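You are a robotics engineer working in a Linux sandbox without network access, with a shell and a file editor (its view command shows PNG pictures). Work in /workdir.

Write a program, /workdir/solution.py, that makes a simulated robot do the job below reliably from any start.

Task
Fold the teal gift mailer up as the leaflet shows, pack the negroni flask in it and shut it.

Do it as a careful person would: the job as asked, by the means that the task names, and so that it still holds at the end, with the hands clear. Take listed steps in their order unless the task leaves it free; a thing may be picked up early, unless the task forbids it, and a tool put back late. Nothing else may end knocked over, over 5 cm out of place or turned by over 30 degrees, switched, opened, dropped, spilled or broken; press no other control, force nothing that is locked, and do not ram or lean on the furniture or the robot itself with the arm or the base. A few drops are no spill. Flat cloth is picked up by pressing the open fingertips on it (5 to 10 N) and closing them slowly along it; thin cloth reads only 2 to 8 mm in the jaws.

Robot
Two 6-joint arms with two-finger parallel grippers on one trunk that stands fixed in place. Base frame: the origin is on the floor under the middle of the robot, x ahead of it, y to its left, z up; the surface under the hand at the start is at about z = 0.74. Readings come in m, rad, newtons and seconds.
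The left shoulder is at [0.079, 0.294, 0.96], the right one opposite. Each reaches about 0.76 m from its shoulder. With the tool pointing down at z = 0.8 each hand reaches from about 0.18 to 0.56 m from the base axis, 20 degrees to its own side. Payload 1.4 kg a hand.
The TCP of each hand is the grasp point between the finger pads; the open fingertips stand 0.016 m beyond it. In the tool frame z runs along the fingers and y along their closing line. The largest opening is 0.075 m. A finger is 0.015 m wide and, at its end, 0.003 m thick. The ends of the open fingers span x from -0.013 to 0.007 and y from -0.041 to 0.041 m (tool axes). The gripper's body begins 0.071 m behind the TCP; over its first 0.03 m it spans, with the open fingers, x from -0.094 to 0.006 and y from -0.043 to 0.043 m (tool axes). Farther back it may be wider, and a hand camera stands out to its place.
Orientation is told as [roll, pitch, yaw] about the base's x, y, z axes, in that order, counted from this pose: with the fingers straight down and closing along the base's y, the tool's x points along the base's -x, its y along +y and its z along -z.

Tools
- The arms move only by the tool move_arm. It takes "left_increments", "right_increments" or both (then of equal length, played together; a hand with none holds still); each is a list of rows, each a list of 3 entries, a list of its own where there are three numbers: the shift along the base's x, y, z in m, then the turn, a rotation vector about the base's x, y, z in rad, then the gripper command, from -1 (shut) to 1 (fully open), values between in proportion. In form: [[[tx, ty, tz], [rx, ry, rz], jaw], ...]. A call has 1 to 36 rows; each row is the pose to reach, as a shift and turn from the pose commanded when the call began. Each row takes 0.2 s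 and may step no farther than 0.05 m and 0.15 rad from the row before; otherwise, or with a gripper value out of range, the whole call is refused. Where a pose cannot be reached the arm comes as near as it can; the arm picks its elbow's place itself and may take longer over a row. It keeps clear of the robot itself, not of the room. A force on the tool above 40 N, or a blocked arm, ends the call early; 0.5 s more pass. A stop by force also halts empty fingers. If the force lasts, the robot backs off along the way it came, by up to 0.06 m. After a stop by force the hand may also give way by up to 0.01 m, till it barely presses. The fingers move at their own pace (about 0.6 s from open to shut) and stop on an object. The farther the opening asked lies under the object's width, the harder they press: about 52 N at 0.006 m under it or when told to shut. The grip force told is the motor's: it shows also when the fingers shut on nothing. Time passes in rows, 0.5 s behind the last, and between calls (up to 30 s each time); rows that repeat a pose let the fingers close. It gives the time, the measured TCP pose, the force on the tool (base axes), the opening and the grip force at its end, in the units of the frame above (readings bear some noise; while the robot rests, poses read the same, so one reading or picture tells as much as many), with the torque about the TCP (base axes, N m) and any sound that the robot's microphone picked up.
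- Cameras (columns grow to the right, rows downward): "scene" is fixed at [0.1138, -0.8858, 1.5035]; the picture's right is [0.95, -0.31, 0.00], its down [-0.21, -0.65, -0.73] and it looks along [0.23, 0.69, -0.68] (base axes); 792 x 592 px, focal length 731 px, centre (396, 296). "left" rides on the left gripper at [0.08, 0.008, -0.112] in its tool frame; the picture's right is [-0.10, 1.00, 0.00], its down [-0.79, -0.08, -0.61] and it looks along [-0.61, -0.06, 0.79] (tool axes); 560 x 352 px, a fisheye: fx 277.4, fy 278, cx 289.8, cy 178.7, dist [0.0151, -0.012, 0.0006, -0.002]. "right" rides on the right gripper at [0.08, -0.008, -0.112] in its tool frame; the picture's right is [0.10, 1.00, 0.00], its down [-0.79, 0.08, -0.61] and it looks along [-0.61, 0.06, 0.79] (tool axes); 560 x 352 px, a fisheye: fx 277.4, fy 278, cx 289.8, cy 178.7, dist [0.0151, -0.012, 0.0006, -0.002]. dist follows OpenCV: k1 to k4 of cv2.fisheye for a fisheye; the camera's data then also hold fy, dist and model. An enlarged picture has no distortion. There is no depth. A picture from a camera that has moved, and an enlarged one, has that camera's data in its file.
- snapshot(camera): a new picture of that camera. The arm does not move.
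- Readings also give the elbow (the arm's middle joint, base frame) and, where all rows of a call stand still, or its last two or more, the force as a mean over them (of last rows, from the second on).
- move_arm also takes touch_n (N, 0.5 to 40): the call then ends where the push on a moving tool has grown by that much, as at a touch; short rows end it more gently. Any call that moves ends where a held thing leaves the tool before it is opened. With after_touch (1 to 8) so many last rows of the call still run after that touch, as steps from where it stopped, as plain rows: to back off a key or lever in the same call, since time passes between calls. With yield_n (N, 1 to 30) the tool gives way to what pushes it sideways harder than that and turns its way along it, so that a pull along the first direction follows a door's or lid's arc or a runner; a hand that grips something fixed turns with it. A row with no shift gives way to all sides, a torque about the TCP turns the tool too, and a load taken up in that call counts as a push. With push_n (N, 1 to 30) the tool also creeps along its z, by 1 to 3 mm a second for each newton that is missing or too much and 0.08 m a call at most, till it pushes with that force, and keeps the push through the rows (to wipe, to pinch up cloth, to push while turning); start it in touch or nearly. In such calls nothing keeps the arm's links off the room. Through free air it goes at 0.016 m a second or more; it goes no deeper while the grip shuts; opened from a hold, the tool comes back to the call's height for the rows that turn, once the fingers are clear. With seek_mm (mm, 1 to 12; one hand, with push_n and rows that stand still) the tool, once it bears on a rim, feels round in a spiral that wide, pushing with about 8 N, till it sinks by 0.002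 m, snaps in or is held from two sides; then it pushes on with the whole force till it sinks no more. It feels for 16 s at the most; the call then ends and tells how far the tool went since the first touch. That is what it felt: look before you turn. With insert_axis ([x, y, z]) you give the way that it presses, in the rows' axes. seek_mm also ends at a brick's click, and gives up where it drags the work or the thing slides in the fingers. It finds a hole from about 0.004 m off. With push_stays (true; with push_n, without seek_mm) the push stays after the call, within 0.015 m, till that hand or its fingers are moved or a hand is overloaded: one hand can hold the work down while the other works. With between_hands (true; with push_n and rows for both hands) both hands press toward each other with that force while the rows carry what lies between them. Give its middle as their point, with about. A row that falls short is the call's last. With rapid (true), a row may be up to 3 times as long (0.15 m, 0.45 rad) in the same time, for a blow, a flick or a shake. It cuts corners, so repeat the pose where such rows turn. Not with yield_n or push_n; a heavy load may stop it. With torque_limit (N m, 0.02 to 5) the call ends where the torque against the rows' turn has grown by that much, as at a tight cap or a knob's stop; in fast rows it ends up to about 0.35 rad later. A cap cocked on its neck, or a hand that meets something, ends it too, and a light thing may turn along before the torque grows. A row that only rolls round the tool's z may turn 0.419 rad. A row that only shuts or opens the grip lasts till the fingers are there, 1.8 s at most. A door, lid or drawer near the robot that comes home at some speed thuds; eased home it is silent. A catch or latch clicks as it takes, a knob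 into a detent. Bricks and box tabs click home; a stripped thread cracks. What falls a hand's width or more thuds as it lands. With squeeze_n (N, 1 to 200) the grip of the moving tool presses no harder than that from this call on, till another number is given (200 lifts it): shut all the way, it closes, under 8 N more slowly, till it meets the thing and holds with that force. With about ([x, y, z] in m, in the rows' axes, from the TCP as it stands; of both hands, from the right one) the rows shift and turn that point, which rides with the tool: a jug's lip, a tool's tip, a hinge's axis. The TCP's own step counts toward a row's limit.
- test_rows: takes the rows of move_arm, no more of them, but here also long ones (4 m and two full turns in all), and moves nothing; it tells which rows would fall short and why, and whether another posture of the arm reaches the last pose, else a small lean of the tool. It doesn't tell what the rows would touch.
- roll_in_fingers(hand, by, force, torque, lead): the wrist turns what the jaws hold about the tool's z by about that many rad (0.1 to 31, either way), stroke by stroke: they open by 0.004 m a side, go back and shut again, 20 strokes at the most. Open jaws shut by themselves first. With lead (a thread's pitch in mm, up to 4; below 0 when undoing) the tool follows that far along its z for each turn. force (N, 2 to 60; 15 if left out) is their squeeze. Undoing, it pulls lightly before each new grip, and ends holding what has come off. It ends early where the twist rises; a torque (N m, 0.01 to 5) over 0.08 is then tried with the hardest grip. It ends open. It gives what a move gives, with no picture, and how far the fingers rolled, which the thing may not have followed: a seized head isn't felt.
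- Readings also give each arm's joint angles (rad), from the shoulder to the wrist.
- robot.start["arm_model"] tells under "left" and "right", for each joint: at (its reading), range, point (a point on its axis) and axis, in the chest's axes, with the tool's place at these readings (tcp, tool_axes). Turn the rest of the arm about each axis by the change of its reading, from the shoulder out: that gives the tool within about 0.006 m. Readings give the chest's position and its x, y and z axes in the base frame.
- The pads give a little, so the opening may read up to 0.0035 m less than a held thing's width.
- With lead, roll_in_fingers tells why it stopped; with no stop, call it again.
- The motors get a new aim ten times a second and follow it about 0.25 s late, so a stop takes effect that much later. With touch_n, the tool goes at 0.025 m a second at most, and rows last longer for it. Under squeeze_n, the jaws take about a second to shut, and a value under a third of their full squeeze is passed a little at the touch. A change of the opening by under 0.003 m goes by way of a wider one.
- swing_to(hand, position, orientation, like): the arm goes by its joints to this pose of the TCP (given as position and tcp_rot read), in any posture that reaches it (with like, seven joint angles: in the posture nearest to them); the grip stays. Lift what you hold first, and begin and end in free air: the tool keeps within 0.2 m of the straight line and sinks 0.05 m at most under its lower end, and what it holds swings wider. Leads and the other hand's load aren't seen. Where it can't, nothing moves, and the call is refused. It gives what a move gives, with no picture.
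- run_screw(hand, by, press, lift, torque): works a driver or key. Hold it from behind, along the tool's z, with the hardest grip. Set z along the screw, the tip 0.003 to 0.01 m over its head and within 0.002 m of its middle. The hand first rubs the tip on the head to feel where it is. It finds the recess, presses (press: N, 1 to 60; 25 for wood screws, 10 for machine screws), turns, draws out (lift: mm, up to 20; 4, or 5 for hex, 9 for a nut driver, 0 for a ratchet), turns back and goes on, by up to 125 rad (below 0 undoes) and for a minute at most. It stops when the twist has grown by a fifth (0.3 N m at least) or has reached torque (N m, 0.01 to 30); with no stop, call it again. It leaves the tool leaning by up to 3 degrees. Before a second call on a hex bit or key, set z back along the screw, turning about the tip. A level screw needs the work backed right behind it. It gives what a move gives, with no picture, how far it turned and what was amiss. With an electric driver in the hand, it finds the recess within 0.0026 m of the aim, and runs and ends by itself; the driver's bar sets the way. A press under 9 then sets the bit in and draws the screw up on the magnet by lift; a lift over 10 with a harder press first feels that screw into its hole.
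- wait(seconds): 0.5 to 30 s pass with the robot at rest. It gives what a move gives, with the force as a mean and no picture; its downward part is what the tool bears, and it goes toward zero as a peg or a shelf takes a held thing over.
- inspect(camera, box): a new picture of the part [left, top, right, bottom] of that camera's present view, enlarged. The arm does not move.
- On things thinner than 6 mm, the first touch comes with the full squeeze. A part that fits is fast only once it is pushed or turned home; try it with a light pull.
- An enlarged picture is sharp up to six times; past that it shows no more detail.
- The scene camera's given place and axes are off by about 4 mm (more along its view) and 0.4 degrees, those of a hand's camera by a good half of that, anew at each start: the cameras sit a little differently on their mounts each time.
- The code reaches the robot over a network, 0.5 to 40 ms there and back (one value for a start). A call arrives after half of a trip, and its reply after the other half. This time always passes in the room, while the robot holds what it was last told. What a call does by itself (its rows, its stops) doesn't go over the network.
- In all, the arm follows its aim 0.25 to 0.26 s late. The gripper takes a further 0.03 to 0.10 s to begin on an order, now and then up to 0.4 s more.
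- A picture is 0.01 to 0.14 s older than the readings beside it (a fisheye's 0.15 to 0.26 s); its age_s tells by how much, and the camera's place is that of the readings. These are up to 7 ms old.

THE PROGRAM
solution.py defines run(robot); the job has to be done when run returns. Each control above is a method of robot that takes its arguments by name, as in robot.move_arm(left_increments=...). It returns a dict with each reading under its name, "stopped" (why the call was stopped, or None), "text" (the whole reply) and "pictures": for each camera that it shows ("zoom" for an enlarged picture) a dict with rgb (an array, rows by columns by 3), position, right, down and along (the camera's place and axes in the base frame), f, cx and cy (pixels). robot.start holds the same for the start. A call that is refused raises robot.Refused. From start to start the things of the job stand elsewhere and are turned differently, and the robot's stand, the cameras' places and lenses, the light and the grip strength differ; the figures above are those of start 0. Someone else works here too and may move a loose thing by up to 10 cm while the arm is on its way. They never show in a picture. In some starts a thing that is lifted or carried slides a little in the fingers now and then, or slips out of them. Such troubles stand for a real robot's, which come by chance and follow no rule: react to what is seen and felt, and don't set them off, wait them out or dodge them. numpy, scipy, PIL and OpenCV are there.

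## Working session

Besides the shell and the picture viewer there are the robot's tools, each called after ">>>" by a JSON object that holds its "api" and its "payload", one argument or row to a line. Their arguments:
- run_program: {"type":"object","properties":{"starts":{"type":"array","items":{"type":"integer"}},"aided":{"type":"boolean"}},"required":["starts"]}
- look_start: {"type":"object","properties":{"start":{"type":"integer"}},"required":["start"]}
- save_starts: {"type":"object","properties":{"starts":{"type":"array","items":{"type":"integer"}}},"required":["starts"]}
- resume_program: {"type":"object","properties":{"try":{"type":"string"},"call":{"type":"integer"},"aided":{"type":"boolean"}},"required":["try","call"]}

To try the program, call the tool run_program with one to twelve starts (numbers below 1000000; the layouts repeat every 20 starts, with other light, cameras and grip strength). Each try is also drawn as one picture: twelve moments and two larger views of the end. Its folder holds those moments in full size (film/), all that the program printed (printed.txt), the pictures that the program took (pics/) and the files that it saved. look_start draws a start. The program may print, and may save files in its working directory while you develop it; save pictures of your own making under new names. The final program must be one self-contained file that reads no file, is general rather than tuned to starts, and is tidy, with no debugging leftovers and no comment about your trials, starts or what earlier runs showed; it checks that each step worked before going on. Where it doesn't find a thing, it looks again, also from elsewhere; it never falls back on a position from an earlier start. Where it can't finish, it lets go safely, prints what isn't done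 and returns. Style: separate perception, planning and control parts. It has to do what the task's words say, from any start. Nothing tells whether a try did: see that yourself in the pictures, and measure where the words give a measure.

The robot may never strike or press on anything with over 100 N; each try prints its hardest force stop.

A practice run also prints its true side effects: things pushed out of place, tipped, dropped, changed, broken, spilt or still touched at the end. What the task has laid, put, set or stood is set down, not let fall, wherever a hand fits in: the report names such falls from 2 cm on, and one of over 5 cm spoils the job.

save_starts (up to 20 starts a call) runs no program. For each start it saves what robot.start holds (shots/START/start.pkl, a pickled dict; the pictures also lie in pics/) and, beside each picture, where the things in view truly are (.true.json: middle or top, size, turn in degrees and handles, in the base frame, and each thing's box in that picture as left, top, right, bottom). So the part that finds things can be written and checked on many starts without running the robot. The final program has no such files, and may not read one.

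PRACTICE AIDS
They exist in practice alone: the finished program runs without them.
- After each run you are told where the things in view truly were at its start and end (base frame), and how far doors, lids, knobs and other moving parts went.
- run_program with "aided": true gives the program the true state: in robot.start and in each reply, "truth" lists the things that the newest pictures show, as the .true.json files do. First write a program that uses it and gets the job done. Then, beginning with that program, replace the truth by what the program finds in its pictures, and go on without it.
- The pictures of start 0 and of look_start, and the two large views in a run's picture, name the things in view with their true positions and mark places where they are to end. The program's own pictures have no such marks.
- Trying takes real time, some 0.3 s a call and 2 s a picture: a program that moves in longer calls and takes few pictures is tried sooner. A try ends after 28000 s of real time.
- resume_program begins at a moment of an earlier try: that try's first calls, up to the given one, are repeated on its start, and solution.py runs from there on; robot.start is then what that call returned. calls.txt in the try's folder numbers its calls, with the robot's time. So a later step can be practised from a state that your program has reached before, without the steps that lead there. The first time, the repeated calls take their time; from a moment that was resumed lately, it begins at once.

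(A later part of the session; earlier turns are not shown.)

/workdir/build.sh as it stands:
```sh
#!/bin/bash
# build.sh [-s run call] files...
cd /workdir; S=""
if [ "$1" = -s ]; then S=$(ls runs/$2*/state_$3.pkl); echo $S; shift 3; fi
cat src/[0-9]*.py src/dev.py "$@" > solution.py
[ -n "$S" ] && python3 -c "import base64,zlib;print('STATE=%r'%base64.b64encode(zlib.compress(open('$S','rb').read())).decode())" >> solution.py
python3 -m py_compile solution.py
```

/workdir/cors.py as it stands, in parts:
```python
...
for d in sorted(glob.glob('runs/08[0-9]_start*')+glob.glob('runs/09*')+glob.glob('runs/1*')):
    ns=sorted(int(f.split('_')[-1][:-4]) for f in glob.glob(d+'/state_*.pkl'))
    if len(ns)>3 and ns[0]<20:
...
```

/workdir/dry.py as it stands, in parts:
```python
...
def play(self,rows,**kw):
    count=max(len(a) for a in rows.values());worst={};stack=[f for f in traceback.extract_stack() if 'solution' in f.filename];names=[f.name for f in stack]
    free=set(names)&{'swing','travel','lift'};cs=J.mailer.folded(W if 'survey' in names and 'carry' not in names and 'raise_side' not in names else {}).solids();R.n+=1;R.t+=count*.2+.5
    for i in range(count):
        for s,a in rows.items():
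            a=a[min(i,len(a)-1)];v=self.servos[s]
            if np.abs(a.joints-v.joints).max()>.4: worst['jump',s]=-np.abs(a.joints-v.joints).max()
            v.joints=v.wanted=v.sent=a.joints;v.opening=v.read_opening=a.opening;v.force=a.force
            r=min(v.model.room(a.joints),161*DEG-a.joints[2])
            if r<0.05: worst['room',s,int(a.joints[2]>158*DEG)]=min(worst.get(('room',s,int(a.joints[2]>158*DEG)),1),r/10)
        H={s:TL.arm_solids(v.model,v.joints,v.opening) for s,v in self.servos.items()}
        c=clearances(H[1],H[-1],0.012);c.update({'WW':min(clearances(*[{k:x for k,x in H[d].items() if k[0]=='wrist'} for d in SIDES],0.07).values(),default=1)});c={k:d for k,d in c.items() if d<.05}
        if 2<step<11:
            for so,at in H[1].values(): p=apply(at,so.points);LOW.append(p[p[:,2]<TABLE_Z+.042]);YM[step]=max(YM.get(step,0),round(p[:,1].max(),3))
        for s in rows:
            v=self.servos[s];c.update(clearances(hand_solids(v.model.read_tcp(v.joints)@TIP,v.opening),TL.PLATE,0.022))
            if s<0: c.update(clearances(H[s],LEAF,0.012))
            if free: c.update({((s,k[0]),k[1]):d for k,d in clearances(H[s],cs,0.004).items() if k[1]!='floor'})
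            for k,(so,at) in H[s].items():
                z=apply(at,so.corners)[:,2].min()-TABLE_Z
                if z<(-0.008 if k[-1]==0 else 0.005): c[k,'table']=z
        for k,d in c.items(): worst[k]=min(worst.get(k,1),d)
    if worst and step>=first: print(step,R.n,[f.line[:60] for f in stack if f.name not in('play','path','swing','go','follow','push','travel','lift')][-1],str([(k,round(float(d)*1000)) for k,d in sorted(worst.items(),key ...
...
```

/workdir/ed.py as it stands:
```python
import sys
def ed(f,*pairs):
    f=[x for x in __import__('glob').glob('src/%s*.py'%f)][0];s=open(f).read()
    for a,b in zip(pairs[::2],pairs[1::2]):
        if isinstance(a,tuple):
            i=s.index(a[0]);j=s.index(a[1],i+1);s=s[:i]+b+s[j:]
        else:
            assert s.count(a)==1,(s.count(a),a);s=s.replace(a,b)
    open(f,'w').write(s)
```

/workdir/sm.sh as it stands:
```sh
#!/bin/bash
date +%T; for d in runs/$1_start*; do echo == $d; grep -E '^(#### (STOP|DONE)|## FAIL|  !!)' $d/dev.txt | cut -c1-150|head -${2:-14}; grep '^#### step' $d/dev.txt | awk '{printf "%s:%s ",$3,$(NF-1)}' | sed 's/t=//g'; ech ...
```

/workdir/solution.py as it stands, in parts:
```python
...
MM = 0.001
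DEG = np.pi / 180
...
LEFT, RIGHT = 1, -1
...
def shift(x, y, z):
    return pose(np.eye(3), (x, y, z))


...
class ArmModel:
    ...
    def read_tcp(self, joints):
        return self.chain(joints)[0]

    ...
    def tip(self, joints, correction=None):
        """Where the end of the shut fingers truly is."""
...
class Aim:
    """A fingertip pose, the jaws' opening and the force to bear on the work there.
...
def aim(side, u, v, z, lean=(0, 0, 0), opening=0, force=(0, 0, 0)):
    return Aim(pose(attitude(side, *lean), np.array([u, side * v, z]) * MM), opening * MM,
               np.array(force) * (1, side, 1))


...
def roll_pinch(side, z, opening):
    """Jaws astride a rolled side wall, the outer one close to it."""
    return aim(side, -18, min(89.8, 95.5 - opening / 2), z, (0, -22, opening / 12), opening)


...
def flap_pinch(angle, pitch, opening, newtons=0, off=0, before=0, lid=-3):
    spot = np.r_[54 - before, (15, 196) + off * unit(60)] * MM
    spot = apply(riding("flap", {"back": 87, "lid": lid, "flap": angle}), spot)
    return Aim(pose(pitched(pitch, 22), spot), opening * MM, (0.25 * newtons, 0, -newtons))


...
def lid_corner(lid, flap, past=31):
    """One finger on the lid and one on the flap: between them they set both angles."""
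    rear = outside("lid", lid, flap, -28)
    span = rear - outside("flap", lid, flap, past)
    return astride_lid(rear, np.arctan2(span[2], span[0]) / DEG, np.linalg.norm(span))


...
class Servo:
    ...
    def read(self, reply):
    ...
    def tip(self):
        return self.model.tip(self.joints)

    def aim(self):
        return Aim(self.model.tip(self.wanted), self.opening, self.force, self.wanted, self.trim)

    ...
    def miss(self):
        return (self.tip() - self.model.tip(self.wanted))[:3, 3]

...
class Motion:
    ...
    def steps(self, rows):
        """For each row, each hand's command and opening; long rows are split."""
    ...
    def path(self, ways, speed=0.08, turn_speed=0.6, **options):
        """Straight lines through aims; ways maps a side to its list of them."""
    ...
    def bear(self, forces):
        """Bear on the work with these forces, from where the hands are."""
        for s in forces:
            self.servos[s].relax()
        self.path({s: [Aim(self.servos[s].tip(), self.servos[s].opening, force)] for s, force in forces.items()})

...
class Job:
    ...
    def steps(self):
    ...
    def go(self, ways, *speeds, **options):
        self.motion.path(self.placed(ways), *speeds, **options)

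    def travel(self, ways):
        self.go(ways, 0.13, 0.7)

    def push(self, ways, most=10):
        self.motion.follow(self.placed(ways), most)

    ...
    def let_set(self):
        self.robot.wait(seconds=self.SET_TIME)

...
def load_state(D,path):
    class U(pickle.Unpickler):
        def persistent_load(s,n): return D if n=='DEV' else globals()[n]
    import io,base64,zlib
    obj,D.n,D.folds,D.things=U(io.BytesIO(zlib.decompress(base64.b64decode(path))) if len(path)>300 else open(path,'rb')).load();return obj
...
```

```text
truly, at the start (base frame, m): teal gift mailer middle [0.426, -0.072, 0.741], turned -131.0 degrees; negroni flask middle [0.61, 0.149, 0.753], turned -22.0 degrees; teal gift mailer inside top [0.429, -0.075, 0.743], turned -131.0 degrees; teal gift mailer left front ear middle [0.44, 0.066, 0.741], turned to -0.0 degrees (shut 90.0, open 0.0); teal gift mailer front wall middle [0.365, -0.019, 0.741], turned to 0.0 degrees (shut 90.0, open 0.0); teal gift mailer right wall top middle [0.327, -0.187, 0.741], turned to 0.0 degrees (shut 90.0, open 0.0); teal gift mailer right inner wall middle [0.307, -0.21, 0.741], turned to 0.0 degrees (shut 90.0, open 0.0); teal gift mailer right front ear middle [0.291, -0.106, 0.741], turned to -0.0 degrees (shut 90.0, open 0.0); teal gift mailer right outer wall middle [0.347, -0.164, 0.741], turned to -0.0 degrees (shut 90.0, open 0.0); teal gift mailer right back ear middle [0.413, -0.211, 0.741], turned to 0.0 degrees (shut 90.0, open 0.0); teal gift mailer left outer wall middle [0.505, 0.019, 0.741], turned to -0.0 degrees (shut 90.0, open 0.0); teal gift mailer left wall top middle [0.525, 0.043, 0.741], turned to 0.0 degrees (shut 90.0, open 0.0); teal gift mailer left inner wall middle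 [0.545, 0.066, 0.741], turned to 0.0 degrees (shut 90.0, open 0.0); teal gift mailer back wall middle [0.488, -0.126, 0.741], turned to -0.0 degrees (shut 90.0, open 0.0); teal gift mailer right lid wing middle [0.483, -0.255, 0.741], turned to 0.0 degrees (shut 90.0, open 0.0); teal gift mailer left back ear middle [0.561, -0.039, 0.741], turned to 0.0 degrees (shut 90.0, open 0.0)
truly, at the end (base frame, m): teal gift mailer middle [0.408, -0.059, 0.741], turned -92.0 degrees; negroni flask middle [0.573, 0.209, 0.753], turned 87.0 degrees; teal gift mailer inside top [0.412, -0.059, 0.743], turned -92.0 degrees; teal gift mailer left inner wall middle [0.411, 0.042, 0.8], turned to 69.0 degrees (shut 90.0, open 0.0); teal gift mailer left wall top middle [0.411, 0.068, 0.788], turned to 41.5 degrees (shut 90.0, open 0.0); teal gift mailer right front ear middle [0.371, -0.153, 0.77], turned to 77.4 degrees (shut 90.0, open 0.0); teal gift mailer left front ear middle [0.377, 0.035, 0.77], turned to 82.2 degrees (shut 90.0, open 0.0); teal gift mailer left outer wall middle [0.411, 0.051, 0.763], turned to 51.6 degrees (shut 90.0, open 0.0); teal gift mailer right wall top middle [0.403, -0.211, 0.742], turned to 0.7 degrees (shut 90.0, open 0.0); teal gift mailer right outer wall middle [0.404, -0.18, 0.742], turned to 0.8 degrees (shut 90.0, open 0.0); teal gift mailer right inner wall middle [0.402, -0.241, 0.744], turned to 0.7 degrees (shut 90.0, open 0.0); teal gift mailer right back ear middle [0.442, -0.153, 0.772], turned to 82.2 degrees (shut 90.0, open 0.0); teal gift mailer right lid wing middle [0.488, -0.163, 0.846], turned to 0.8 degrees (shut 90.0, open 0.0); teal gift mailer left back ear middle [0.447, 0.032, 0.772], turned to 84.1 degrees (shut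 90.0, open 0.0); teal gift mailer left lid wing middle [0.493, 0.04, 0.846], turned to 3.2 degrees (shut 90.0, open 0.0); teal gift mailer front wall middle [0.351, -0.057, 0.769], turned to 84.5 degrees (shut 90.0, open 0.0)
truly, parts that move: teal gift mailer left front ear turns from 90 (shut) to 0 (open) degrees: -0 at the start, -24 to 132.5 on the way, 82.2 at the end; teal gift mailer front wall turns from 90 (shut) to 0 (open) degrees: 0 at the start, 0 to 144.5 on the way, 84.5 at the end; teal gift mailer right wall top turns from 90 (shut) to 0 (open) degrees: 0 at the start, -0.1 to 1.3 on the way, 0.7 at the end; teal gift mailer right inner wall turns from 90 (shut) to 0 (open) degrees: 0 at the start, 0 to 1.3 on the way, 0.7 at the end; teal gift mailer right front ear turns from 90 (shut) to 0 (open) degrees: -0 at the start, -22.9 to 134.7 on the way, 77.4 at the end; teal gift mailer right outer wall turns from 90 (shut) to 0 (open) degrees: -0 at the start, -0 to 2.7 on the way, 0.8 at the end; teal gift mailer right back ear turns from 90 (shut) to 0 (open) degrees: 0 at the start, -3.1 to 142.7 on the way, 82.2 at the end; teal gift mailer left outer wall turns from 90 (shut) to 0 (open) degrees: -0 at the start, -11.3 to 90.5 on the way, 51.6 at the end
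VARIANT 0

start 39: the program ran to its end; ended at 876 s after 544 calls; force stops 0; side effects: none; picture: runs/087_start39/film.png
truly, at the start (base frame, m): teal gift mailer middle [0.297, -0.099, 0.741], turned -123.0 degrees; negroni flask middle [0.605, 0.027, 0.753], turned 45.0 degrees; teal gift mailer inside top [0.301, -0.102, 0.743], turned -123.0 degrees; teal gift mailer right back ear middle [0.303, -0.238, 0.741], turned to 0.0 degrees (shut 90.0, open 0.0); teal gift mailer back wall middle [0.366, -0.144, 0.741], turned to -0.0 degrees (shut 90.0, open 0.0); teal gift mailer right lid wing middle [0.379, -0.273, 0.741], turned to 0.0 degrees (shut 90.0, open 0.0); teal gift mailer lid middle [0.433, -0.187, 0.741], turned to -0.0 degrees (shut 90.0, open 0.0); teal gift mailer right outer wall middle [0.232, -0.201, 0.741], turned to -0.0 degrees (shut 90.0, open 0.0); teal gift mailer right wall top middle [0.215, -0.227, 0.741], turned to 0.0 degrees (shut 90.0, open 0.0); teal gift mailer right inner wall middle [0.199, -0.253, 0.741], turned to 0.0 degrees (shut 90.0, open 0.0); teal gift mailer tuck flap middle [0.497, -0.228, 0.741], turned to -0.0 degrees (shut 90.0, open 0.0); teal gift mailer right front ear middle [0.169, -0.152, 0.741], turned to -0.0 degrees (shut 90.0, open 0.0); door lever middle [0.503, 0.589, 1.021], turned to -0.0 degrees (shut 0.0, open 40.0); teal gift mailer left back ear middle [0.426, -0.047, 0.741], turned to 0.0 degrees (shut 90.0, open 0.0); teal gift mailer front wall middle [0.229, -0.056, 0.741], turned to 0.0 degrees (shut 90.0, open 0.0); teal gift mailer left lid wing middle [0.489, -0.101, 0.741], turned to 0.0 degrees (shut 90.0, open 0.0)
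truly, at the end (base frame, m): teal gift mailer middle [0.378, 0.048, 0.741], turned -85.0 degrees; negroni flask middle [0.386, 0.049, 0.756], turned 5.0 degrees; teal gift mailer inside top [0.382, 0.048, 0.743], turned -85.0 degrees; teal gift mailer tuck flap middle [0.338, 0.044, 0.872], turned to 55.2 degrees (shut 90.0, open 0.0); teal gift mailer left lid wing middle [0.373, 0.131, 0.823], turned to 86.8 degrees (shut 90.0, open 0.0); teal gift mailer right lid wing middle [0.388, -0.035, 0.823], turned to 86.5 degrees (shut 90.0, open 0.0); teal gift mailer left wall top middle [0.37, 0.138, 0.797], turned to 85.7 degrees (shut 90.0, open 0.0); teal gift mailer right wall top middle [0.387, -0.042, 0.796], turned to 95.6 degrees (shut 90.0, open 0.0); teal gift mailer left front ear middle [0.338, 0.135, 0.769], turned to 89.4 degrees (shut 90.0, open 0.0); teal gift mailer lid middle [0.396, 0.05, 0.836], turned to 40.8 degrees (shut 90.0, open 0.0); teal gift mailer left outer wall middle [0.369, 0.141, 0.769], turned to 89.5 degrees (shut 90.0, open 0.0); teal gift mailer left inner wall middle [0.37, 0.134, 0.77], turned to 93.5 degrees (shut 90.0, open 0.0); teal gift mailer right outer wall middle [0.387, -0.045, 0.769], turned to 89.5 degrees (shut 90.0, open 0.0); teal gift mailer right inner wall middle [0.386, -0.038, 0.769], turned to 83.6 degrees (shut 90.0, open 0.0); teal gift mailer front wall middle [0.323, 0.043, 0.769], turned to 87.1 degrees (shut 90.0, open 0.0); teal gift mailer back wall middle [0.431, 0.053, 0.769], turned to 91.0 degrees (shut 90.0, open 0.0)
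truly, parts that move: teal gift mailer right back ear turns from 90 (shut) to 0 (open) degrees: 0 at the start, -2.5 to 145.4 on the way, 89.5 at the end; teal gift mailer back wall turns from 90 (shut) to 0 (open) degrees: -0 at the start, -0.5 to 136.6 on the way, 91 at the end; teal gift mailer right lid wing turns from 90 (shut) to 0 (open) degrees: 0 at the start, 0 to 149.1 on the way, 86.5 at the end; teal gift mailer lid turns from 90 (shut) to 0 (open) degrees: -0 at the start, -8.1 to 86.5 on the way, 40.8 at the end; teal gift mailer right outer wall turns from 90 (shut) to 0 (open) degrees: -0 at the start, -0 to 90.5 on the way, 89.5 at the end; teal gift mailer right wall top turns from 90 (shut) to 0 (open) degrees: 0 at the start, 0 to 98.6 on the way, 95.6 at the end; teal gift mailer right inner wall turns from 90 (shut) to 0 (open) degrees: 0 at the start, 0 to 108.8 on the way, 83.6 at the end; teal gift mailer tuck flap turns from 90 (shut) to 0 (open) degrees: -0 at the start, -2.3 to 122.7 on the way, 55.2 at the end
VARIANT 0
```

```bash
cd /workdir; for d in runs/087_start*; do echo -n "${d:9}: "; awk '/#### step 4/{f=1} /#### step 5/{f=0} f' $d/dev.txt | grep -E "raise_wall .*o2\.[0-9] " | head -2| sed 's/.*raise_wall//' | cut -c1-110| tr '\n' ' '; echo; done; for k in 24 25 28 38 39; do awk '/#### step 6/{f=1} /#### step 7/{f=0} f' runs/087_start$k/dev.txt | grep -E "raise_wall .*o2\.[0-9] " | sed -n 2p | cut -c1-170; done; ./sm.sh 087 | grep -A12 -E "start(24|28|38|39)" | grep -vE "^0:0 1:[0-9]+ 2:[0-9]+ 3:[0-9]+ 4:[0-9]+ $" | cut -c1-130 | head -50
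```

```text
start22:   l[-86,99,13] e[-4,0,1] F[-1,3,7] o2.1 | Lfear=50 (389,46,0.0)    l[-84,106,25] e[5,-10,9] F[0,-1,5] o2.1 | Lfear=142 front=35 (330,254,125.0)  
start23:   l[-86,99,12] e[-4,0,-0] F[-2,5,8] o2.0 | Lfear=50 front=2.5 (402,36,5.0)    l[-77,120,24] e[2,-10,8] F[-1,-1,5] o2.0 | Lfear=139 front=30 (343,254,120.0)  
start24:   l[-85,99,12] e[-3,0,-0] F[-3,3,7] o2.1 | Lfear=49 front=2.3 (399,44,0.0)    l[-80,104,21] e[12,-11,5] F[-2,1,4] o2.3 | Lfear=14 Louter=-8.4 Ltop=3.6 Linner=2.6 front=125 Rfear=-2.0 (38 
start25:   l[-86,97,12] e[-4,-2,-0] F[-3,6,10] o2.1 | Lfear=49 front=2.4 (391,44,0.0)    l[-75,111,18] e[8,-6,2] F[-1,-0,3] o2.1 | Lfear=7.0 Louter=-4.2 front=128 (371,55,8.0)  
start26:   l[-84,99,13] e[-2,-0,1] F[-2,0,4] o2.0 | Lfear=49 (405,45,-1.0)  
start27:   l[-86,99,12] e[-4,0,-0] F[-2,2,6] o2.0 | Lfear=50 front=2.2 (396,42,3.0)    l[-68,107,24] e[6,-9,8] F[-1,-1,5] o2.0 | Lfear=138 front=32 (357,248,118.0)  
start28:   l[-79,106,20] e[8,-7,4] F[-1,1,4] o2.2 | Lfear=9.9 Louter=-6.3 Ltop=3.1 front=129 (386,57,10.0)  
start29:   l[-85,98,12] e[-3,-1,0] F[-2,1,6] o2.1 | Lfear=50 front=2.0 (396,45,-1.0)    l[-67,96,25] e[21,-17,9] F[5,-4,12] o2.7 | Lfear=126 front=33 (398,231,104.0)  
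start34:   l[-84,98,13] e[-2,-1,1] F[-1,1,4] o2.2 | Lfear=49 front=2.0 (386,48,-1.0)    l[-81,108,23] e[5,-8,7] F[-1,-0,4] o2.2 | Lfear=138 front=30 (344,260,119.0)  
start36:   l[-84,99,12] e[-2,0,0] F[-2,5,8] o2.0 | Lfear=49 front=2.4 (393,32,0.0)  
start38:   l[-85,99,13] e[-3,-0,1] F[-2,1,6] o2.1 | Lfear=50 (413,-61,-4.0)    l[-78,100,24] e[14,-11,7] F[-1,1,6] o2.3 | Lfear=19 Louter=-11 Ltop=5.5 Linner=3.1 front=124 Rfear=-3.1 Rout 
start39:   l[-85,99,12] e[-3,0,-0] F[-4,1,5] o2.0 | Lfear=50 (404,12,1.0)  
161 raise_wall  l[56,104,44] e[-6,-4,1] F[-2,0,4] o2.3 | Lbear=-2.7 Louter=1.2 Lwing=-9.1 back=137 Rbear=-2.1 (384,49,-7.0) tilt20
152 raise_wall  l[58,105,46] e[-6,-6,3] F[-2,0,7] o2.2 | Lbear=-2.2 Louter=1.5 Lwing=-9.0 back=137 (381,50,-9.0) tilt19
163 raise_wall  l[65,92,48] e[-5,-4,4] F[-1,-0,6] o2.2 | Lbear=-3.1 Louter=1.8 Lwing=-11 back=137 Rbear=-2.3 (405,-55,-8.0) tilt20
178 raise_wall  l[56,106,45] e[-5,-4,2] F[-1,-1,5] o2.0 | Lbear=-2.5 Lwing=-15 back=137 Rbear=-2.4 (392,15,-8.0) tilt21
== runs/087_start24
  !! 261 move_arm ['the left forearm leant on something, up to 19 N', 'stopped in row 9 (left hand): the arm was blocked; the comm
## FAIL 261 roll_side>roll_over an arm was stopped on its way
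  !! 262 move_arm ['the left forearm leant on something, up to 37 N', 'stopped in row 5 (left hand): the arm was blocked (forearm 
## FAIL 262 roll_side>retreat an arm was stopped on its way
  !! 263 move_arm ['the left forearm leant on something, up to 33 N', 'stopped in row 5 (left hand): the arm was blocked (forearm 
## FAIL 263 roll_side>retreat an arm was stopped on its way
  !! 264 move_arm ['the left forearm leant on something, up to 6 N']
  !! 265 move_arm ['the left forearm leant on something, up to 5 N']
  !! 279 move_arm ['the left forearm leant on something, up to 22 N', 'stopped in row 6 (left hand): the arm was blocked; the comm
## FAIL 279 roll_side>roll_over an arm was stopped on its way
  !! 280 move_arm ['the left forearm leant on something, up to 33 N', 'stopped in row 5 (left hand): the arm was blocked (forearm 
## FAIL 280 roll_side>retreat an arm was stopped on its way
--
== runs/087_start28
  !! 118 move_arm ['stopped in row 4 (left hand): the force on the tool passed its limit at 40 N (the readings are from after the 
## FAIL 118 raise_wall an arm was stopped on its way
## FAIL 454 roll_side the card does not stay folded
#### STOPPED 9 roll the left wall over the card does not stay folded
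0:0 1:9 2:29 3:85 4:110 5:181 6:236 7:290 8:350 9:408 
== runs/087_start29
## FAIL 113 raise_wall>travel>reach the right hand cannot reach its work
## FAIL 115 raise_wall>survey>swing>swing>turn_joints>reach the right hand cannot reach its work
## FAIL 116 raise_wall>survey>swing>swing>turn_joints>reach the right hand cannot reach its work
#### STOPPED 4 raise the front wall the right hand cannot reach its work
== runs/087_start34
--
== runs/087_start38
## FAIL 442 roll_side the card does not stay folded
#### STOPPED 9 roll the left wall over the card does not stay folded
0:0 1:9 2:56 3:93 4:119 5:169 6:210 7:266 8:326 9:386 
== runs/087_start39
  !! 300 move_arm ['heard: click, click']
  !! 347 move_arm ['heard: click, click']
  !! 472 move_arm ['stopped in row 1 (left hand): the held thing left the tool; the commanded pose is now the measured one']
## FAIL 543 shut_lid the card does not stay folded
#### STOPPED 15 shut the lid the card does not stay folded
0:0 1:10 2:31 3:72 4:97 5:148 6:234 7:288 8:347 9:407 10:490 11:562 12:606 13:630 14:655 15:744 
```

```bash
cd /workdir; cat > la.py <<'E'
import re,glob,sys
for f in sorted(glob.glob(f'runs/{sys.argv[1]}*/dev.txt')):
    st={};out=[]
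    for l in open(f):
        if l[0] not in '0123456789':
            if 'click' in l: out.append('CLICK')
            if l.startswith('#### step 11'): break
            continue
        if '|' in l: st.update(dict(re.findall(r'(\w+)=(-?[\d.]+)',l.split('|')[1])))
        w=l.split();
        if len(w)>3 and (w[1]=='pinch_side' or (w[1]=='latch_side' and re.search(r'F\[.*,(1[5-9]|[23]\d)\]',l))):
            s=w[2][0].upper();out.append((f"\n   {s} f{st.get('front')} b{st.get('back')} {w[2][1:]} " if w[1][0]=='p' else '')+f"{st.get(s+'top')}/{st.get(s+'inner')}"+w[5])
    if out: print(f[5:16],' '.join(out))
E
python3 la.py 087;  awk '/#### step 9/{f=1} f' runs/087_start28/dev.txt | grep -E "latch|pinch_side |prop " | cut -c1-150 | sed -n 3,18p; sed -n 12,50p src/30_card.py
```

```text
087_start25 
   L f89 b90 [-17,88,10] 73/108o8.5 CLICK 81/100o9.2 81/100o9.4 
   R f89 b90 [-19,90,9] 71/109o8.5 76/105o9.1 CLICK 79/100o9.2 79/100o9.4
087_start28 
   L f83 b92 [-19,89,10] 69/110o8.4 69/110o9.2 66/113o9.2 66/113o9.2 66/113o9.2 66/114o8.4 
   L f88 b92 [-18,89,10] 57/122o8.4 59/120o9.2 62/116o9.2 62/117o8.9 62/117o8.9 62/114o9.2 
   L f84 b92 [-18,88,9] 58/122o8.4 61/119o9.2 63/118o8.9 69/111o8.4 68/111o9.2 66/114o9.2
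087_start38 
   L f87 b92 [-18,88,9] 71/109o8.6 71/109o9.2 71/109o9.2 71/109o9.1 71/109o9.1 71/109o9.2 
   L f89 b92 [-15,90,11] 58/122o8.5 64/116o9.2 66/113o9.1 66/116o9.0 66/116o9.1 66/115o9.2 
   L f86 b91 [-18,89,9] 58/122o8.5 63/117o9.1 63/116o9.1 63/116o9.2 65/116o9.0 65/115o8.6
087_start39 
   L f86 b91 [-18,88,10] 71/110o8.6 CLICK 80/100o9.4 
   R f91 b91 [-18,89,10] 71/109o8.6 CLICK 81/99o9.4 81/99o9.4
299 roll_over>prop  r[33,90,43] e[-1,-1,1] F[-2,-2,2] o1.9 | Rbear=89 Lbear=96 (395,50,-1.0) 
300 roll_over>prop  r[20,90,31] e[-3,-1,-3] F[2,2,4] o1.9 | Linner=47 Lbear=90 Lwing=-4.0 (395,49,-2.0) 
305 pinch_side  l[-19,89,10] e[-1,-1,-0] F[-3,1,0] o8.4 | Linner=110 (395,43,-2.0) 
306 latch_side  l[-19,89,9] e[-1,-0,-1] F[1,-2,4] o9.2 |  (395,43,-2.0) 
307 latch_side  l[-24,91,3] e[-6,2,-2] F[-3,1,30] o9.2 |  (395,43,-2.0) 
308 latch_side  l[-18,88,10] e[0,-1,0] F[3,-2,-3] o12.7 | Ltop=66 (395,43,-2.0) 
309 latch_side  l[-18,89,10] e[-0,-1,-0] F[-3,1,2] o8.4 | Linner=113 (395,43,-2.0) 
310 latch_side  l[-18,89,10] e[0,-0,-0] F[2,-2,1] o8.9 |  (395,43,-2.0) 
311 latch_side>prop>let_go  r[9,103,90] e[1,-3,0] F[2,2,-1] o40.2 | Rfear=72 Rbear=81 (396,44,-2.0) 
312 latch_side>prop  r[-26,93,38] e[1,2,-0] F[-0,-1,-0] o1.9 | Rfear=90 (396,43,-1.0) 
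313 latch_side>prop  r[-22,94,34] e[-1,3,2] F[-2,-3,16] o1.9 | front=86 (396,46,0.0) 
314 latch_side  l[-23,92,2] e[-5,2,-3] F[1,0,30] o9.2 |  (396,46,0.0) 
315 latch_side  l[-15,88,10] e[3,-1,0] F[0,-0,-2] o13.2 |  (396,46,0.0) 
316 latch_side  l[-16,89,10] e[2,-0,0] F[0,1,-0] o8.4 |  (396,46,0.0) 
317 latch_side  l[-15,89,11] e[3,-1,1] F[-1,1,-1] o8.9 |  (396,46,0.0) 
318 latch_side  l[-24,92,1] e[-6,2,-4] F[-2,0,34] o9.2 |  (396,46,0.0) 

class Panel:
    """A stiff piece of the blank; outline and hinge are in mm, as it lies flat."""

    def __init__(self, parent, hinge, axis, outline):
        self.parent = parent
        self.hinge = np.r_[np.array(hinge) * MM, THICK / 2]
        self.axis = np.r_[axis, 0.0]
        if cv2.contourArea(np.float32(outline), True) < 0:
            outline = outline[::-1]
        self.outline = np.array(outline) * MM
        self.solid = Solid([(u, v, z) for u, v in self.outline for z in (0, THICK)])
        border, edge, out = [], [], []
        for a, b in zip(self.outline, np.roll(self.outline, -1, 0)):
            length = np.linalg.norm(b - a)
            border += [np.r_[point, THICK / 2] for point in np.linspace(a, b, int(length / 0.03) + 2)[:-1]]
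            if length > 0.006 and max(abs(a[1]), abs(b[1])) < 0.211:
                count = int(length / 0.004)
                edge += [np.r_[a + (i + 0.5) / count * (b - a), 0] for i in range(count)]
                out += [np.r_[b[1] - a[1], a[0] - b[0], 0] / length] * count
        self.border, self.edge, self.out = np.array(border), np.array(edge), np.array(out)
        self.cut = np.ones(len(edge), bool)

    def borders_on(self, other, within):
        """Which points of the edge have the other panel just beyond them in the flat blank."""
        return np.array([cv2.pointPolygonTest(np.float32(other.outline / MM), tuple(point[:2] / MM), False) >= 0
                         for point in self.edge + within * self.out])


def make_panels():
    def mirrored(half):
        return half + [(u, -v) for u, v in half[::-1]]

    panels = {
        "floor": Panel(None, (0, 0), (1, 0), mirrored([(-54, 93.2), (54, 93.2)])),
        "front": Panel("floor", (-54, 0), (0, 1), mirrored(
            [(-99, 0.1), (-100.4, 5.2), (-104.2, 9.1), (-109.6, 10.5), (-109.6, 90.8), (-54, 90.8)])),
        "back": Panel("floor", (54, 0), (0, -1), mirrored([(54, 90.8), (109, 90.8)])),
        "lid": Panel("back", (109, 0), (0, -1), mirrored([(109, 83.3), (215, 83.3)])),
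```

```bash
cd /workdir; for k in 39 25; do awk '/#### step 14/{f=1} f' runs/087_start$k/dev.txt | grep -E "fold_flap .*o(2\.|20)|fit| push|shut_lid" | sed -E 's/ [LR][a-z]+=[-0-9.]+//g' | cut -c1-125 | head -$((k==39?29:21)); echo; done
```

```text
405 fold_flap  l[68,17,190] e[-3,2,-6] F[-4,3,5] o2.0 | flap=4.0 lid=-5.1 (384,33,6.0) 
406 fold_flap  l[46,18,162] e[-1,3,-6] F[-1,-3,6] o2.0 | flap=85 lid=-8.1 (384,33,6.0) 
409 fold_flap  l[49,16,149] e[5,1,12] F[-0,1,11] o20.7 | lid=0.3 (384,33,6.0) 
## 415 fit (388,32,6.3) front=85 back=83 lid=6.1 flap=43 a=0.74 1s
421 fold_flap  l[44,15,184] e[-2,0,-5] F[-1,-1,6] o2.0 | flap=46 lid=-3.3 (384,34,6.0) 
422 fold_flap  l[45,14,162] e[-2,-1,-5] F[-1,-4,7] o2.0 | flap=86 lid=-8.0 back=87 (384,34,6.0) 
## 431 fit (388,33,6.4) front=85 back=80 lid=9.5 flap=44 a=0.67 1s
440 fold_flap  l[44,14,183] e[-2,-1,-5] F[-1,3,5] o2.0 | flap=47 lid=-2.6 (383,34,6.0) 
441 fold_flap  l[45,14,162] e[-1,-1,-5] F[-1,-5,7] o2.0 | flap=86 lid=-5.5 back=84 (383,34,7.0) 
444 fold_flap  l[48,16,142] e[4,1,6] F[-1,1,10] o20.7 | flap=110 lid=-3.0 (383,34,7.0) 
## 450 fit (387,26,6.8) front=85 back=76 lid=13 flap=60 a=0.65 1s
457 push  l[28,-31,150] e[2,-1,0] F[1,-0,-1] o72.2 |  (383,28,7.0) 
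458 push  l[17,-31,152] e[7,-1,0] F[6,-3,-2] o72.2 | lid=8.5 (383,28,7.0) 
459 push  l[-7,-31,150] e[4,-1,1] F[6,-2,1] o72.2 | lid=14 back=91 (383,28,7.0) 
460 push  l[-28,-31,141] e[2,-1,2] F[1,2,3] o72.2 | lid=30 (383,28,7.0) 
461 push  l[-38,-33,126] e[1,-3,1] F[1,0,3] o72.2 | lid=43 (383,28,7.0) 
462 shut_lid  l[-27,-32,117] e[1,-2,1] F[1,1,-0] o52.3 | flap=68 (383,28,7.0) 
463 push  l[-30,-31,114] e[-3,-1,1] F[3,-1,1] o48.4 | flap=74 lid=46 (383,28,7.0) 
464 push  l[-27,-29,108] e[-3,1,-0] F[1,-0,1] o41.7 | flap=90 (383,28,7.0) 
465 push  l[-28,-29,103] e[-7,1,-3] F[0,-0,2] o35.9 | flap=99 lid=52 (383,28,7.0) 
466 push  l[-20,-30,105] e[0,-0,1] F[-3,2,1] o33.9 | flap=116 lid=46 (383,28,7.0) 
467 push  l[-21,-30,103] e[1,-0,1] F[-1,-1,3] o33.9 |  (383,28,7.0) 
468 push  l[-24,-30,98] e[1,-0,0] F[-3,2,6] o33.9 | lid=50 (383,28,7.0) 
469 push  l[-27,-30,92] e[1,-0,2] F[-3,1,5] o33.9 | lid=54 (383,28,7.0) 
470 push  l[-30,-31,84] e[1,-1,1] F[-4,1,5] o33.9 | lid=60 (383,28,7.0) 
471 push  l[-31,-31,79] e[3,-1,3] F[-3,1,7] o33.9 | lid=63 (383,28,7.0) 
473 push  l[-28,-33,82] e[8,-3,9] F[-3,1,0] o32.8 | flap=123 (383,28,7.0) 
474 push  l[-29,-34,83] e[12,-4,10] F[0,-1,2] o37.4 | flap=115 (383,28,7.0) 
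475 push  l[-53,-29,72] e[-0,1,1] F[0,1,2] o55.0 | flap=70 lid=77 (383,28,7.0) 

380 fold_flap  l[68,14,191] e[-2,-1,-4] F[0,0,10] o2.1 | flap=6.8 lid=-6.2 (389,73,2.0) 
381 fold_flap  l[45,16,162] e[-1,1,-5] F[-1,-4,6] o2.1 | flap=86 back=86 (389,73,2.0) 
## 390 fit (392,74,2.4) front=86 back=78 lid=9.8 flap=49 a=0.67 1s
396 fold_flap  l[42,17,181] e[-2,2,-5] F[-1,-2,5] o2.1 | flap=51 lid=-0.9 (389,73,2.0) 
397 fold_flap  l[45,16,162] e[-2,1,-5] F[0,-4,6] o2.1 | flap=86 lid=-6.0 (389,73,2.0) 
400 fold_flap  l[48,16,142] e[3,1,5] F[0,0,8] o20.9 | flap=112 lid=-4.9 (389,73,2.0) 
## 406 fit (392,74,2.5) front=86 back=75 lid=15 flap=60 a=0.68 1s
412 push  l[27,-30,151] e[0,0,1] F[2,-1,0] o74.3 |  (389,74,2.0) 
413 push  l[13,-30,152] e[3,0,0] F[6,-0,-1] o74.5 | lid=9.4 (389,74,2.0) 
414 push  l[-5,-31,149] e[7,-1,0] F[5,-1,1] o74.5 | lid=13 back=90 (389,74,2.0) 
415 push  l[-28,-32,139] e[2,-2,0] F[2,0,3] o74.5 | lid=30 (389,74,2.0) 
416 push  l[-41,-31,125] e[-2,-1,0] F[2,1,3] o74.3 | lid=46 (389,74,2.0) 
417 shut_lid  l[-28,-30,117] e[0,-0,1] F[4,-0,1] o52.5 |  (389,74,2.0) 
418 push  l[-31,-30,113] e[-4,-0,1] F[2,1,1] o48.6 | flap=71 lid=48 (389,74,2.0) 
419 push  l[-28,-30,108] e[-4,0,-0] F[2,-1,1] o41.7 | flap=90 (389,74,2.0) 
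420 push  l[-27,-29,103] e[-6,1,-3] F[0,-1,2] o35.8 | flap=104 lid=52 (389,74,2.0) 
421 push  l[-25,-29,101] e[-5,1,-3] F[-0,-0,2] o34.3 | flap=112 (389,74,2.0) 
422 push  l[-25,-29,100] e[-3,1,-1] F[-1,0,2] o34.3 |  (389,74,2.0) 
423 push  l[-25,-30,98] e[-1,0,0] F[-1,0,1] o34.3 | flap=116 (389,74,2.0) 
424 push  l[-18,-32,98] e[10,-2,8] F[-2,2,4] o33.7 | flap=129 lid=46 (389,74,2.0) 
425 push  l[-25,-33,90] e[6,-3,7] F[-0,1,4] o34.2 | flap=126 lid=53 (389,74,2.0) 
```

```bash
cd /workdir; cat > e.py <<'E'
from ed import ed
ed('50',('    RISE = {"front"','    EASE = '),'''    RISE = {"front": [(0, 50, 17, 22, 0), (50, 40, 16, 14, 0), (93, -8, 17, 2, 0), (97, -8, 68, -10, 0),
                      (130, -4, 68, -25, 0)],
            "back": [(0, 48, 10, -10, 0), (50, 42, 10, -20, 0), (92, 4, 18, -8, -3), (100, 0, 38, -3, -5),
                     (125, 0, 38, 7, -5), (158, 0, 38, 17, -14)]}
''',
'''    and turn of the mailer from its place that keep the wrist within its range.
''','''    and turn of the mailer from its place that keep the wrist within its range.
    The slant changes only while ear and wall are in line: else it would spin the mailer.
''',
'(15, 196) + off','(15, 196 + further) + off','before=0, lid=-3):','before=0, lid=-3, further=0):')
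ed('60','''        lever = -self.model''','''        if np.linalg.norm(self.read_force) < 8:
            return self.model.read_tcp(self.joints)
        lever = -self.model''',
'''    def slide(self''','''    def ease_off(self, side, way):
        """Let a hand that presses on a stop give way along a short vector, in small steps."""
        servo, length = self.servos[side], np.linalg.norm(way)
        if np.linalg.norm(servo.force) > 2:
            self.bear({side: -1.5 * way / length})
        start = servo.tip()
        for _ in range(8):
            now = servo.aim()
            self.path({side: [Aim(shift(*0.0015 * way / length) @ now.tip, now.opening, now.force)]})
            if (servo.tip() - start)[:3, 3] @ way > length ** 2:
                return

    def slide(self''')
ed('70',('        for squeeze, wall in ((8, None)','            self.go({side: [roll_pinch(side, z, 0).pressing'),
'''        for wipe, squeeze in enumerate((8, 11, 13, 11)):
            if loose and wipe < 3:
                self.motion.ease_off(-side, self.mailer.frame[:3, :3] @ (1, 0, 1) * (0.5 if wipe else 1.1) * MM)
            self.go({side: [roll_pinch(side, 10, 0)] * 5}, squeeze_n=squeeze)
''','''until its tabs click."""''','''until its tabs click; a back wall that leant inward would be in the way."""''',
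('''            self.go({LEFT: [flap_pinch(angle, angle + lid - 3''','''            self.travel({LEFT: [aim(LEFT, -55, 110, 200'''),
'''            self.go({LEFT: [flap_pinch(angle, angle + lid - 3, 0, 9, lid=lid)
                            for angle, lid in np.linspace((start, -3), (108, -22), 6)[1:]]})
            self.robot.wait(seconds=2)
            for angle, pitch, opening, lid in ((112, 74, 12, -16), (122, 70, 16, -13), (134, 70, 20, -10)):
                self.go({LEFT: [flap_pinch(angle, pitch, opening, 8, before=4, lid=lid, further=5)]})
            self.let_set()
            self.go({LEFT: [flap_pinch(105, 68, 24, before=8, lid=-6), flap_pinch(74, 66, 34, lid=-6),
                            flap_pinch(74, 58, 34, off=40, lid=-6)]})
''',
'''(69, 111, 28), (73, 107, 22))]}, 7)
''','''(68, 112, 29), (72, 108, 24))]}, 8)
                for _ in range(3):
                    if self.servos[LEFT].miss()[2] > 0.003:
                        self.push({LEFT: [lid_corner(73, 107, 23)]}, 11)
''')
E
python3 e.py; ./build.sh; sed -i 's/^        for s in rows:$/        if step>2: ALL.extend(apply(at,so.corners) for so,at in H[1].values());ALL.append(self.servos[1].model.chain(self.servos[1].joints)[2][2][None]+[0,.04,0]);YA[step]=max(YA.get(step,(0,)),*[tuple((p[p[:,1].argmax()][[1,0,2]]*1000).round().tolist()) for p in ALL[-25:]])\n&/; s/^LOW=\[\];/ALL=[];YA={};LOW=[];/' dry.py; echo "
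if len(sys.argv)>4: print(YA);A=np.vstack(ALL);print([(a,round((A[:,:2]@unit(a)).max()*1000)) for a in (75,85,90,95,105)])" >> dry.py; (COR=6 python3 dry.py 3 4 15 x > d1.txt & python3 dry.py 18 4 15 > d2.txt; wait); cat d1.txt d2.txt | grep -v "(outer, -1)), 2" | cut -c1-600 | sed -E 's/^([0-9]+ [0-9]+ .{30}).{31}/\1/'; grep -c . runs/087_start24/dev.txt; python3 - <<'E'
import pickle,glob,numpy as np
from solution import *
import __main__
for d in sorted(glob.glob('runs/087_start*')):
    try:
        f=sorted(glob.glob(d+'/state_*.pkl'),key=lambda s:int(s.split('_')[-1][:-4]))[1];import base64,zlib
        class X: start={}
        J,k=load_state(type('D',(),dict(start={},robot=None))(),base64.b64encode(zlib.compress(open(f,'rb').read())).decode());print(d[-2:],(J.site*1000).round(),[(round(np.arctan2(e[1],e[0])/DEG),round(e[2]/MM)) for e in J.table.edges])
    except Exception as e: print(d,repr(e)[:100]);break
E
```

```text
  take pitch 0 roll 0
4 40 self.go({LEFT: stroke.fork()}, 0.04) [((camera, plate), 21)]
4 41 self.go({LEFT: [stroke.clamp()
7 93 self.travel({side: come}) [((room, 1, 1), 2)]
8 111 self.travel({side: come}) [((ma, plate), 12)]
8 120 self.travel({side: come}) [((mate), 16)]
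8 130 self.play({s: [Aim(None, goal.[((camera, plate), 22)]
9 158 self.go({side: [ear_prop(side,[(WW, 49)]
9 162 self.push({side: [roll_push(si[(WW, 49)]
9 163 self.push({side: [roll_push(si[(WW, 50)]
9 164 self.push({side: [roll_pinch(s[(WW, 47)]
9 165 self.push({side: [roll_pinch(s[(WW, 49)]
9 191 self.go({side: [aim(side, u, 8(WW, 46)]
10 199 self.travel({side: [aim(side, [(((1, (finger, 1, 2)), (wing, 1)), 3), (((1, (finger, 1, 2)), lid), 4)]
  take pitch -10 roll 0
12 265 self.go({side: [wing_pinch(sid[((camera, (leaf, 14)), 11)]
12 266 self.go(wing_turn(side, self.m[((camera, plate), 16)]
14 282 self.go({LEFT: [flap_pinch(ang[((room, 1, 0), 2)]
dry done 3 314 535 [ 0. -0.  0.] [378.1  84.5] -92 [(176, -227), (85, 564)]
{3: np.float64(0.307), 4: np.float64(0.389), 5: np.float64(0.332), 6: np.float64(0.395), 7: np.float64(0.423), 8: np.float64(0.37), 9: np.float64(0.461), 10: np.float64(0.327)}
{3: (330.0, 93.0, 1224.0), 4: (389.0, 329.0, 818.0), 5: (351.0, 36.0, 1220.0), 6: (395.0, 386.0, 840.0), 7: (423.0, 445.0, 886.0), 8: (370.0, 335.0, 944.0), 9: (461.0, 353.0, 905.0), 10: (340.0, 60.0, 1223.0), 11: (499.0, 438.0, 881.0), 12: (373.0, 326.0, 894.0), 13: (389.0, 360.0, 977.0), 14: (379.0, 11.0, 1211.0), 15: (354.0, 17.0, 1216.0)}
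[(75, 595), (85, 535), (90, 499), (95, 471), (105, 406)]
  coax
  take pitch -10 roll 0
4 49 self.play({s: [Aim(None, goal.[(((finger, -1, 2), (leaf, 14)), 4), (((finger, -1, 2), (leaf, 6)), 6)]
4 50 self.go({LEFT: stroke.rise()},
6 78 self.play({s: [Aim(None, goal.[(((finger, -1, 2), (leaf, 6)), 9), (((finger, -1, 2), (leaf, 14)), 9)]
8 117 self.travel({side: come}) [((rt, 0), (leaf, 14)), -35)]
8 118 self.push({side: around}) [((((motor, (leaf, 14)), -26)]
8 119 self.push({side: around}) [((r(leaf, 0)), -6)]
10 205 self.travel({side: [aim(side, [(((1, (finger, 1, 2)), (wing, 1)), 3), (((1, (finger, 1, 2)), lid), 4)]
10 208 self.travel({side: [at(0, 10, ), (((finger, -1, 2), (leaf, 0)), 7)]
10 209 self.go({side: [at(0, 10, 25), 14)), -10), (((finger, -1, 2), (leaf, 0)), 2)]
10 210 self.motion.feel_down([side], , -4), (((finger, -1, 2), (leaf, 0)), 5)]
10 211 self.go({side: [at(0, -4, tabl[((rail, (leaf, 14)), 0), (((finger, -1, 2), (leaf, 0)), 4)]
10 212 self.go({side: [at(angle, -4, [((rail, (leaf, 14)), 4), (((finger, -1, 2), (leaf, 0)), 5)]
10 214 self.go({side: [at(60, -4, 0),[((rail, (leaf, 14)), 1)]
10 215 self.play({s: [Aim(None, goal.[(((finger, -1, 2), (leaf, 14)), 10)]
10 216 self.go({side: come}, 0.1) [(( (leaf, 14)), -5)]
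10 217 self.push({side: raising}) [(( (leaf, 14)), -9)]
10 218 self.push({side: raising}) [((, (leaf, 6)), -7)]
10 219 self.push({side: raising}) [((er, -1, 2), (leaf, 14)), 2)]
10 220 self.push({side: raising}) [((r, -1, 2), (leaf, 14)), 6)]
  take pitch -30 roll 0
12 270 self.travel({side: [aim(side, [((camera, (leaf, 6)), -21), ((camera, (leaf, 14)), -10)]
12 271 self.go({side: [wing_pinch(sid[((camera, (leaf, 6)), -21), ((camera, (leaf, 14)), -20)]
12 272 self.go(wing_turn(side, self.m[((camera, (leaf, 6)), -7), (((wrist, 0), (leaf, 14)), 2)]
13 277 self.travel({side: [aim(side, [((rail, (leaf, 14)), 8)]
14 284 self.travel({LEFT: [aim(LEFT, [(((wrist, 0), (leaf, 14)), -10), ((rail, (leaf, 14)), -9)]
14 285 self.motion.feel_down([side]) r, (leaf, 14)), 11)]
14 286 self.path({s: [Aim(self.servos[((rail, (leaf, 0)), 9), ((motor, (leaf, 14)), 11)]
14 287 self.go({LEFT: [flap_pinch(sta[((room, 1, 0), 2)]
14 288 self.go({LEFT: [flap_pinch(ang[((jump, 1), -465)]
14 293 self.travel({LEFT: [aim(LEFT, [(((wrist, 0), (leaf, 14)), -10), ((rail, (leaf, 14)), -9)]
14 294 self.play({s: [Aim(None, goal.[((rail, (leaf, 14)), -3), (((finger, -1, 3), (leaf, 14)), 4)]
15 295 self.travel({LEFT: [aim(LEFT, [(((wrist, 0), (leaf, 14)), -10), ((rail, (leaf, 14)), -9)]
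15 296 self.motion.feel_down([side]) r, (leaf, 14)), 11)]
15 297 self.path({s: [Aim(self.servos[((rail, (leaf, 0)), 9), ((motor, (leaf, 14)), 11)]
dry done 18 320 546 [ 20. -80.   0.] [398.1   4.5] -95 [(138, -200)]
329
22 [ 0. -0.  0.] [(89, 532), (180, -198)]
23 [ 0. -0.  0.] [(-180, -235), (90, 535)]
24 [ 0. -0.  0.] [(89, 439), (180, -239)]
25 [ 0. -0.  0.] [(91, 571)]
26 [ 0. -0.  0.] [(90, 480), (180, -181)]
27 [ 0. -0.  0.] [(90, 537)]
28 [ 0. -0.  0.] [(90, 535)]
29 [ 0. -0.  0.] [(90, 475)]
34 [ 0. -0.  0.] [(90, 521)]
36 [ 0. -0.  0.] [(180, -294), (89, 494)]
38 [  25. -100.    0.] [(135, -190)]
39 [ 10. -40.   0.] [(135, -142)]
```

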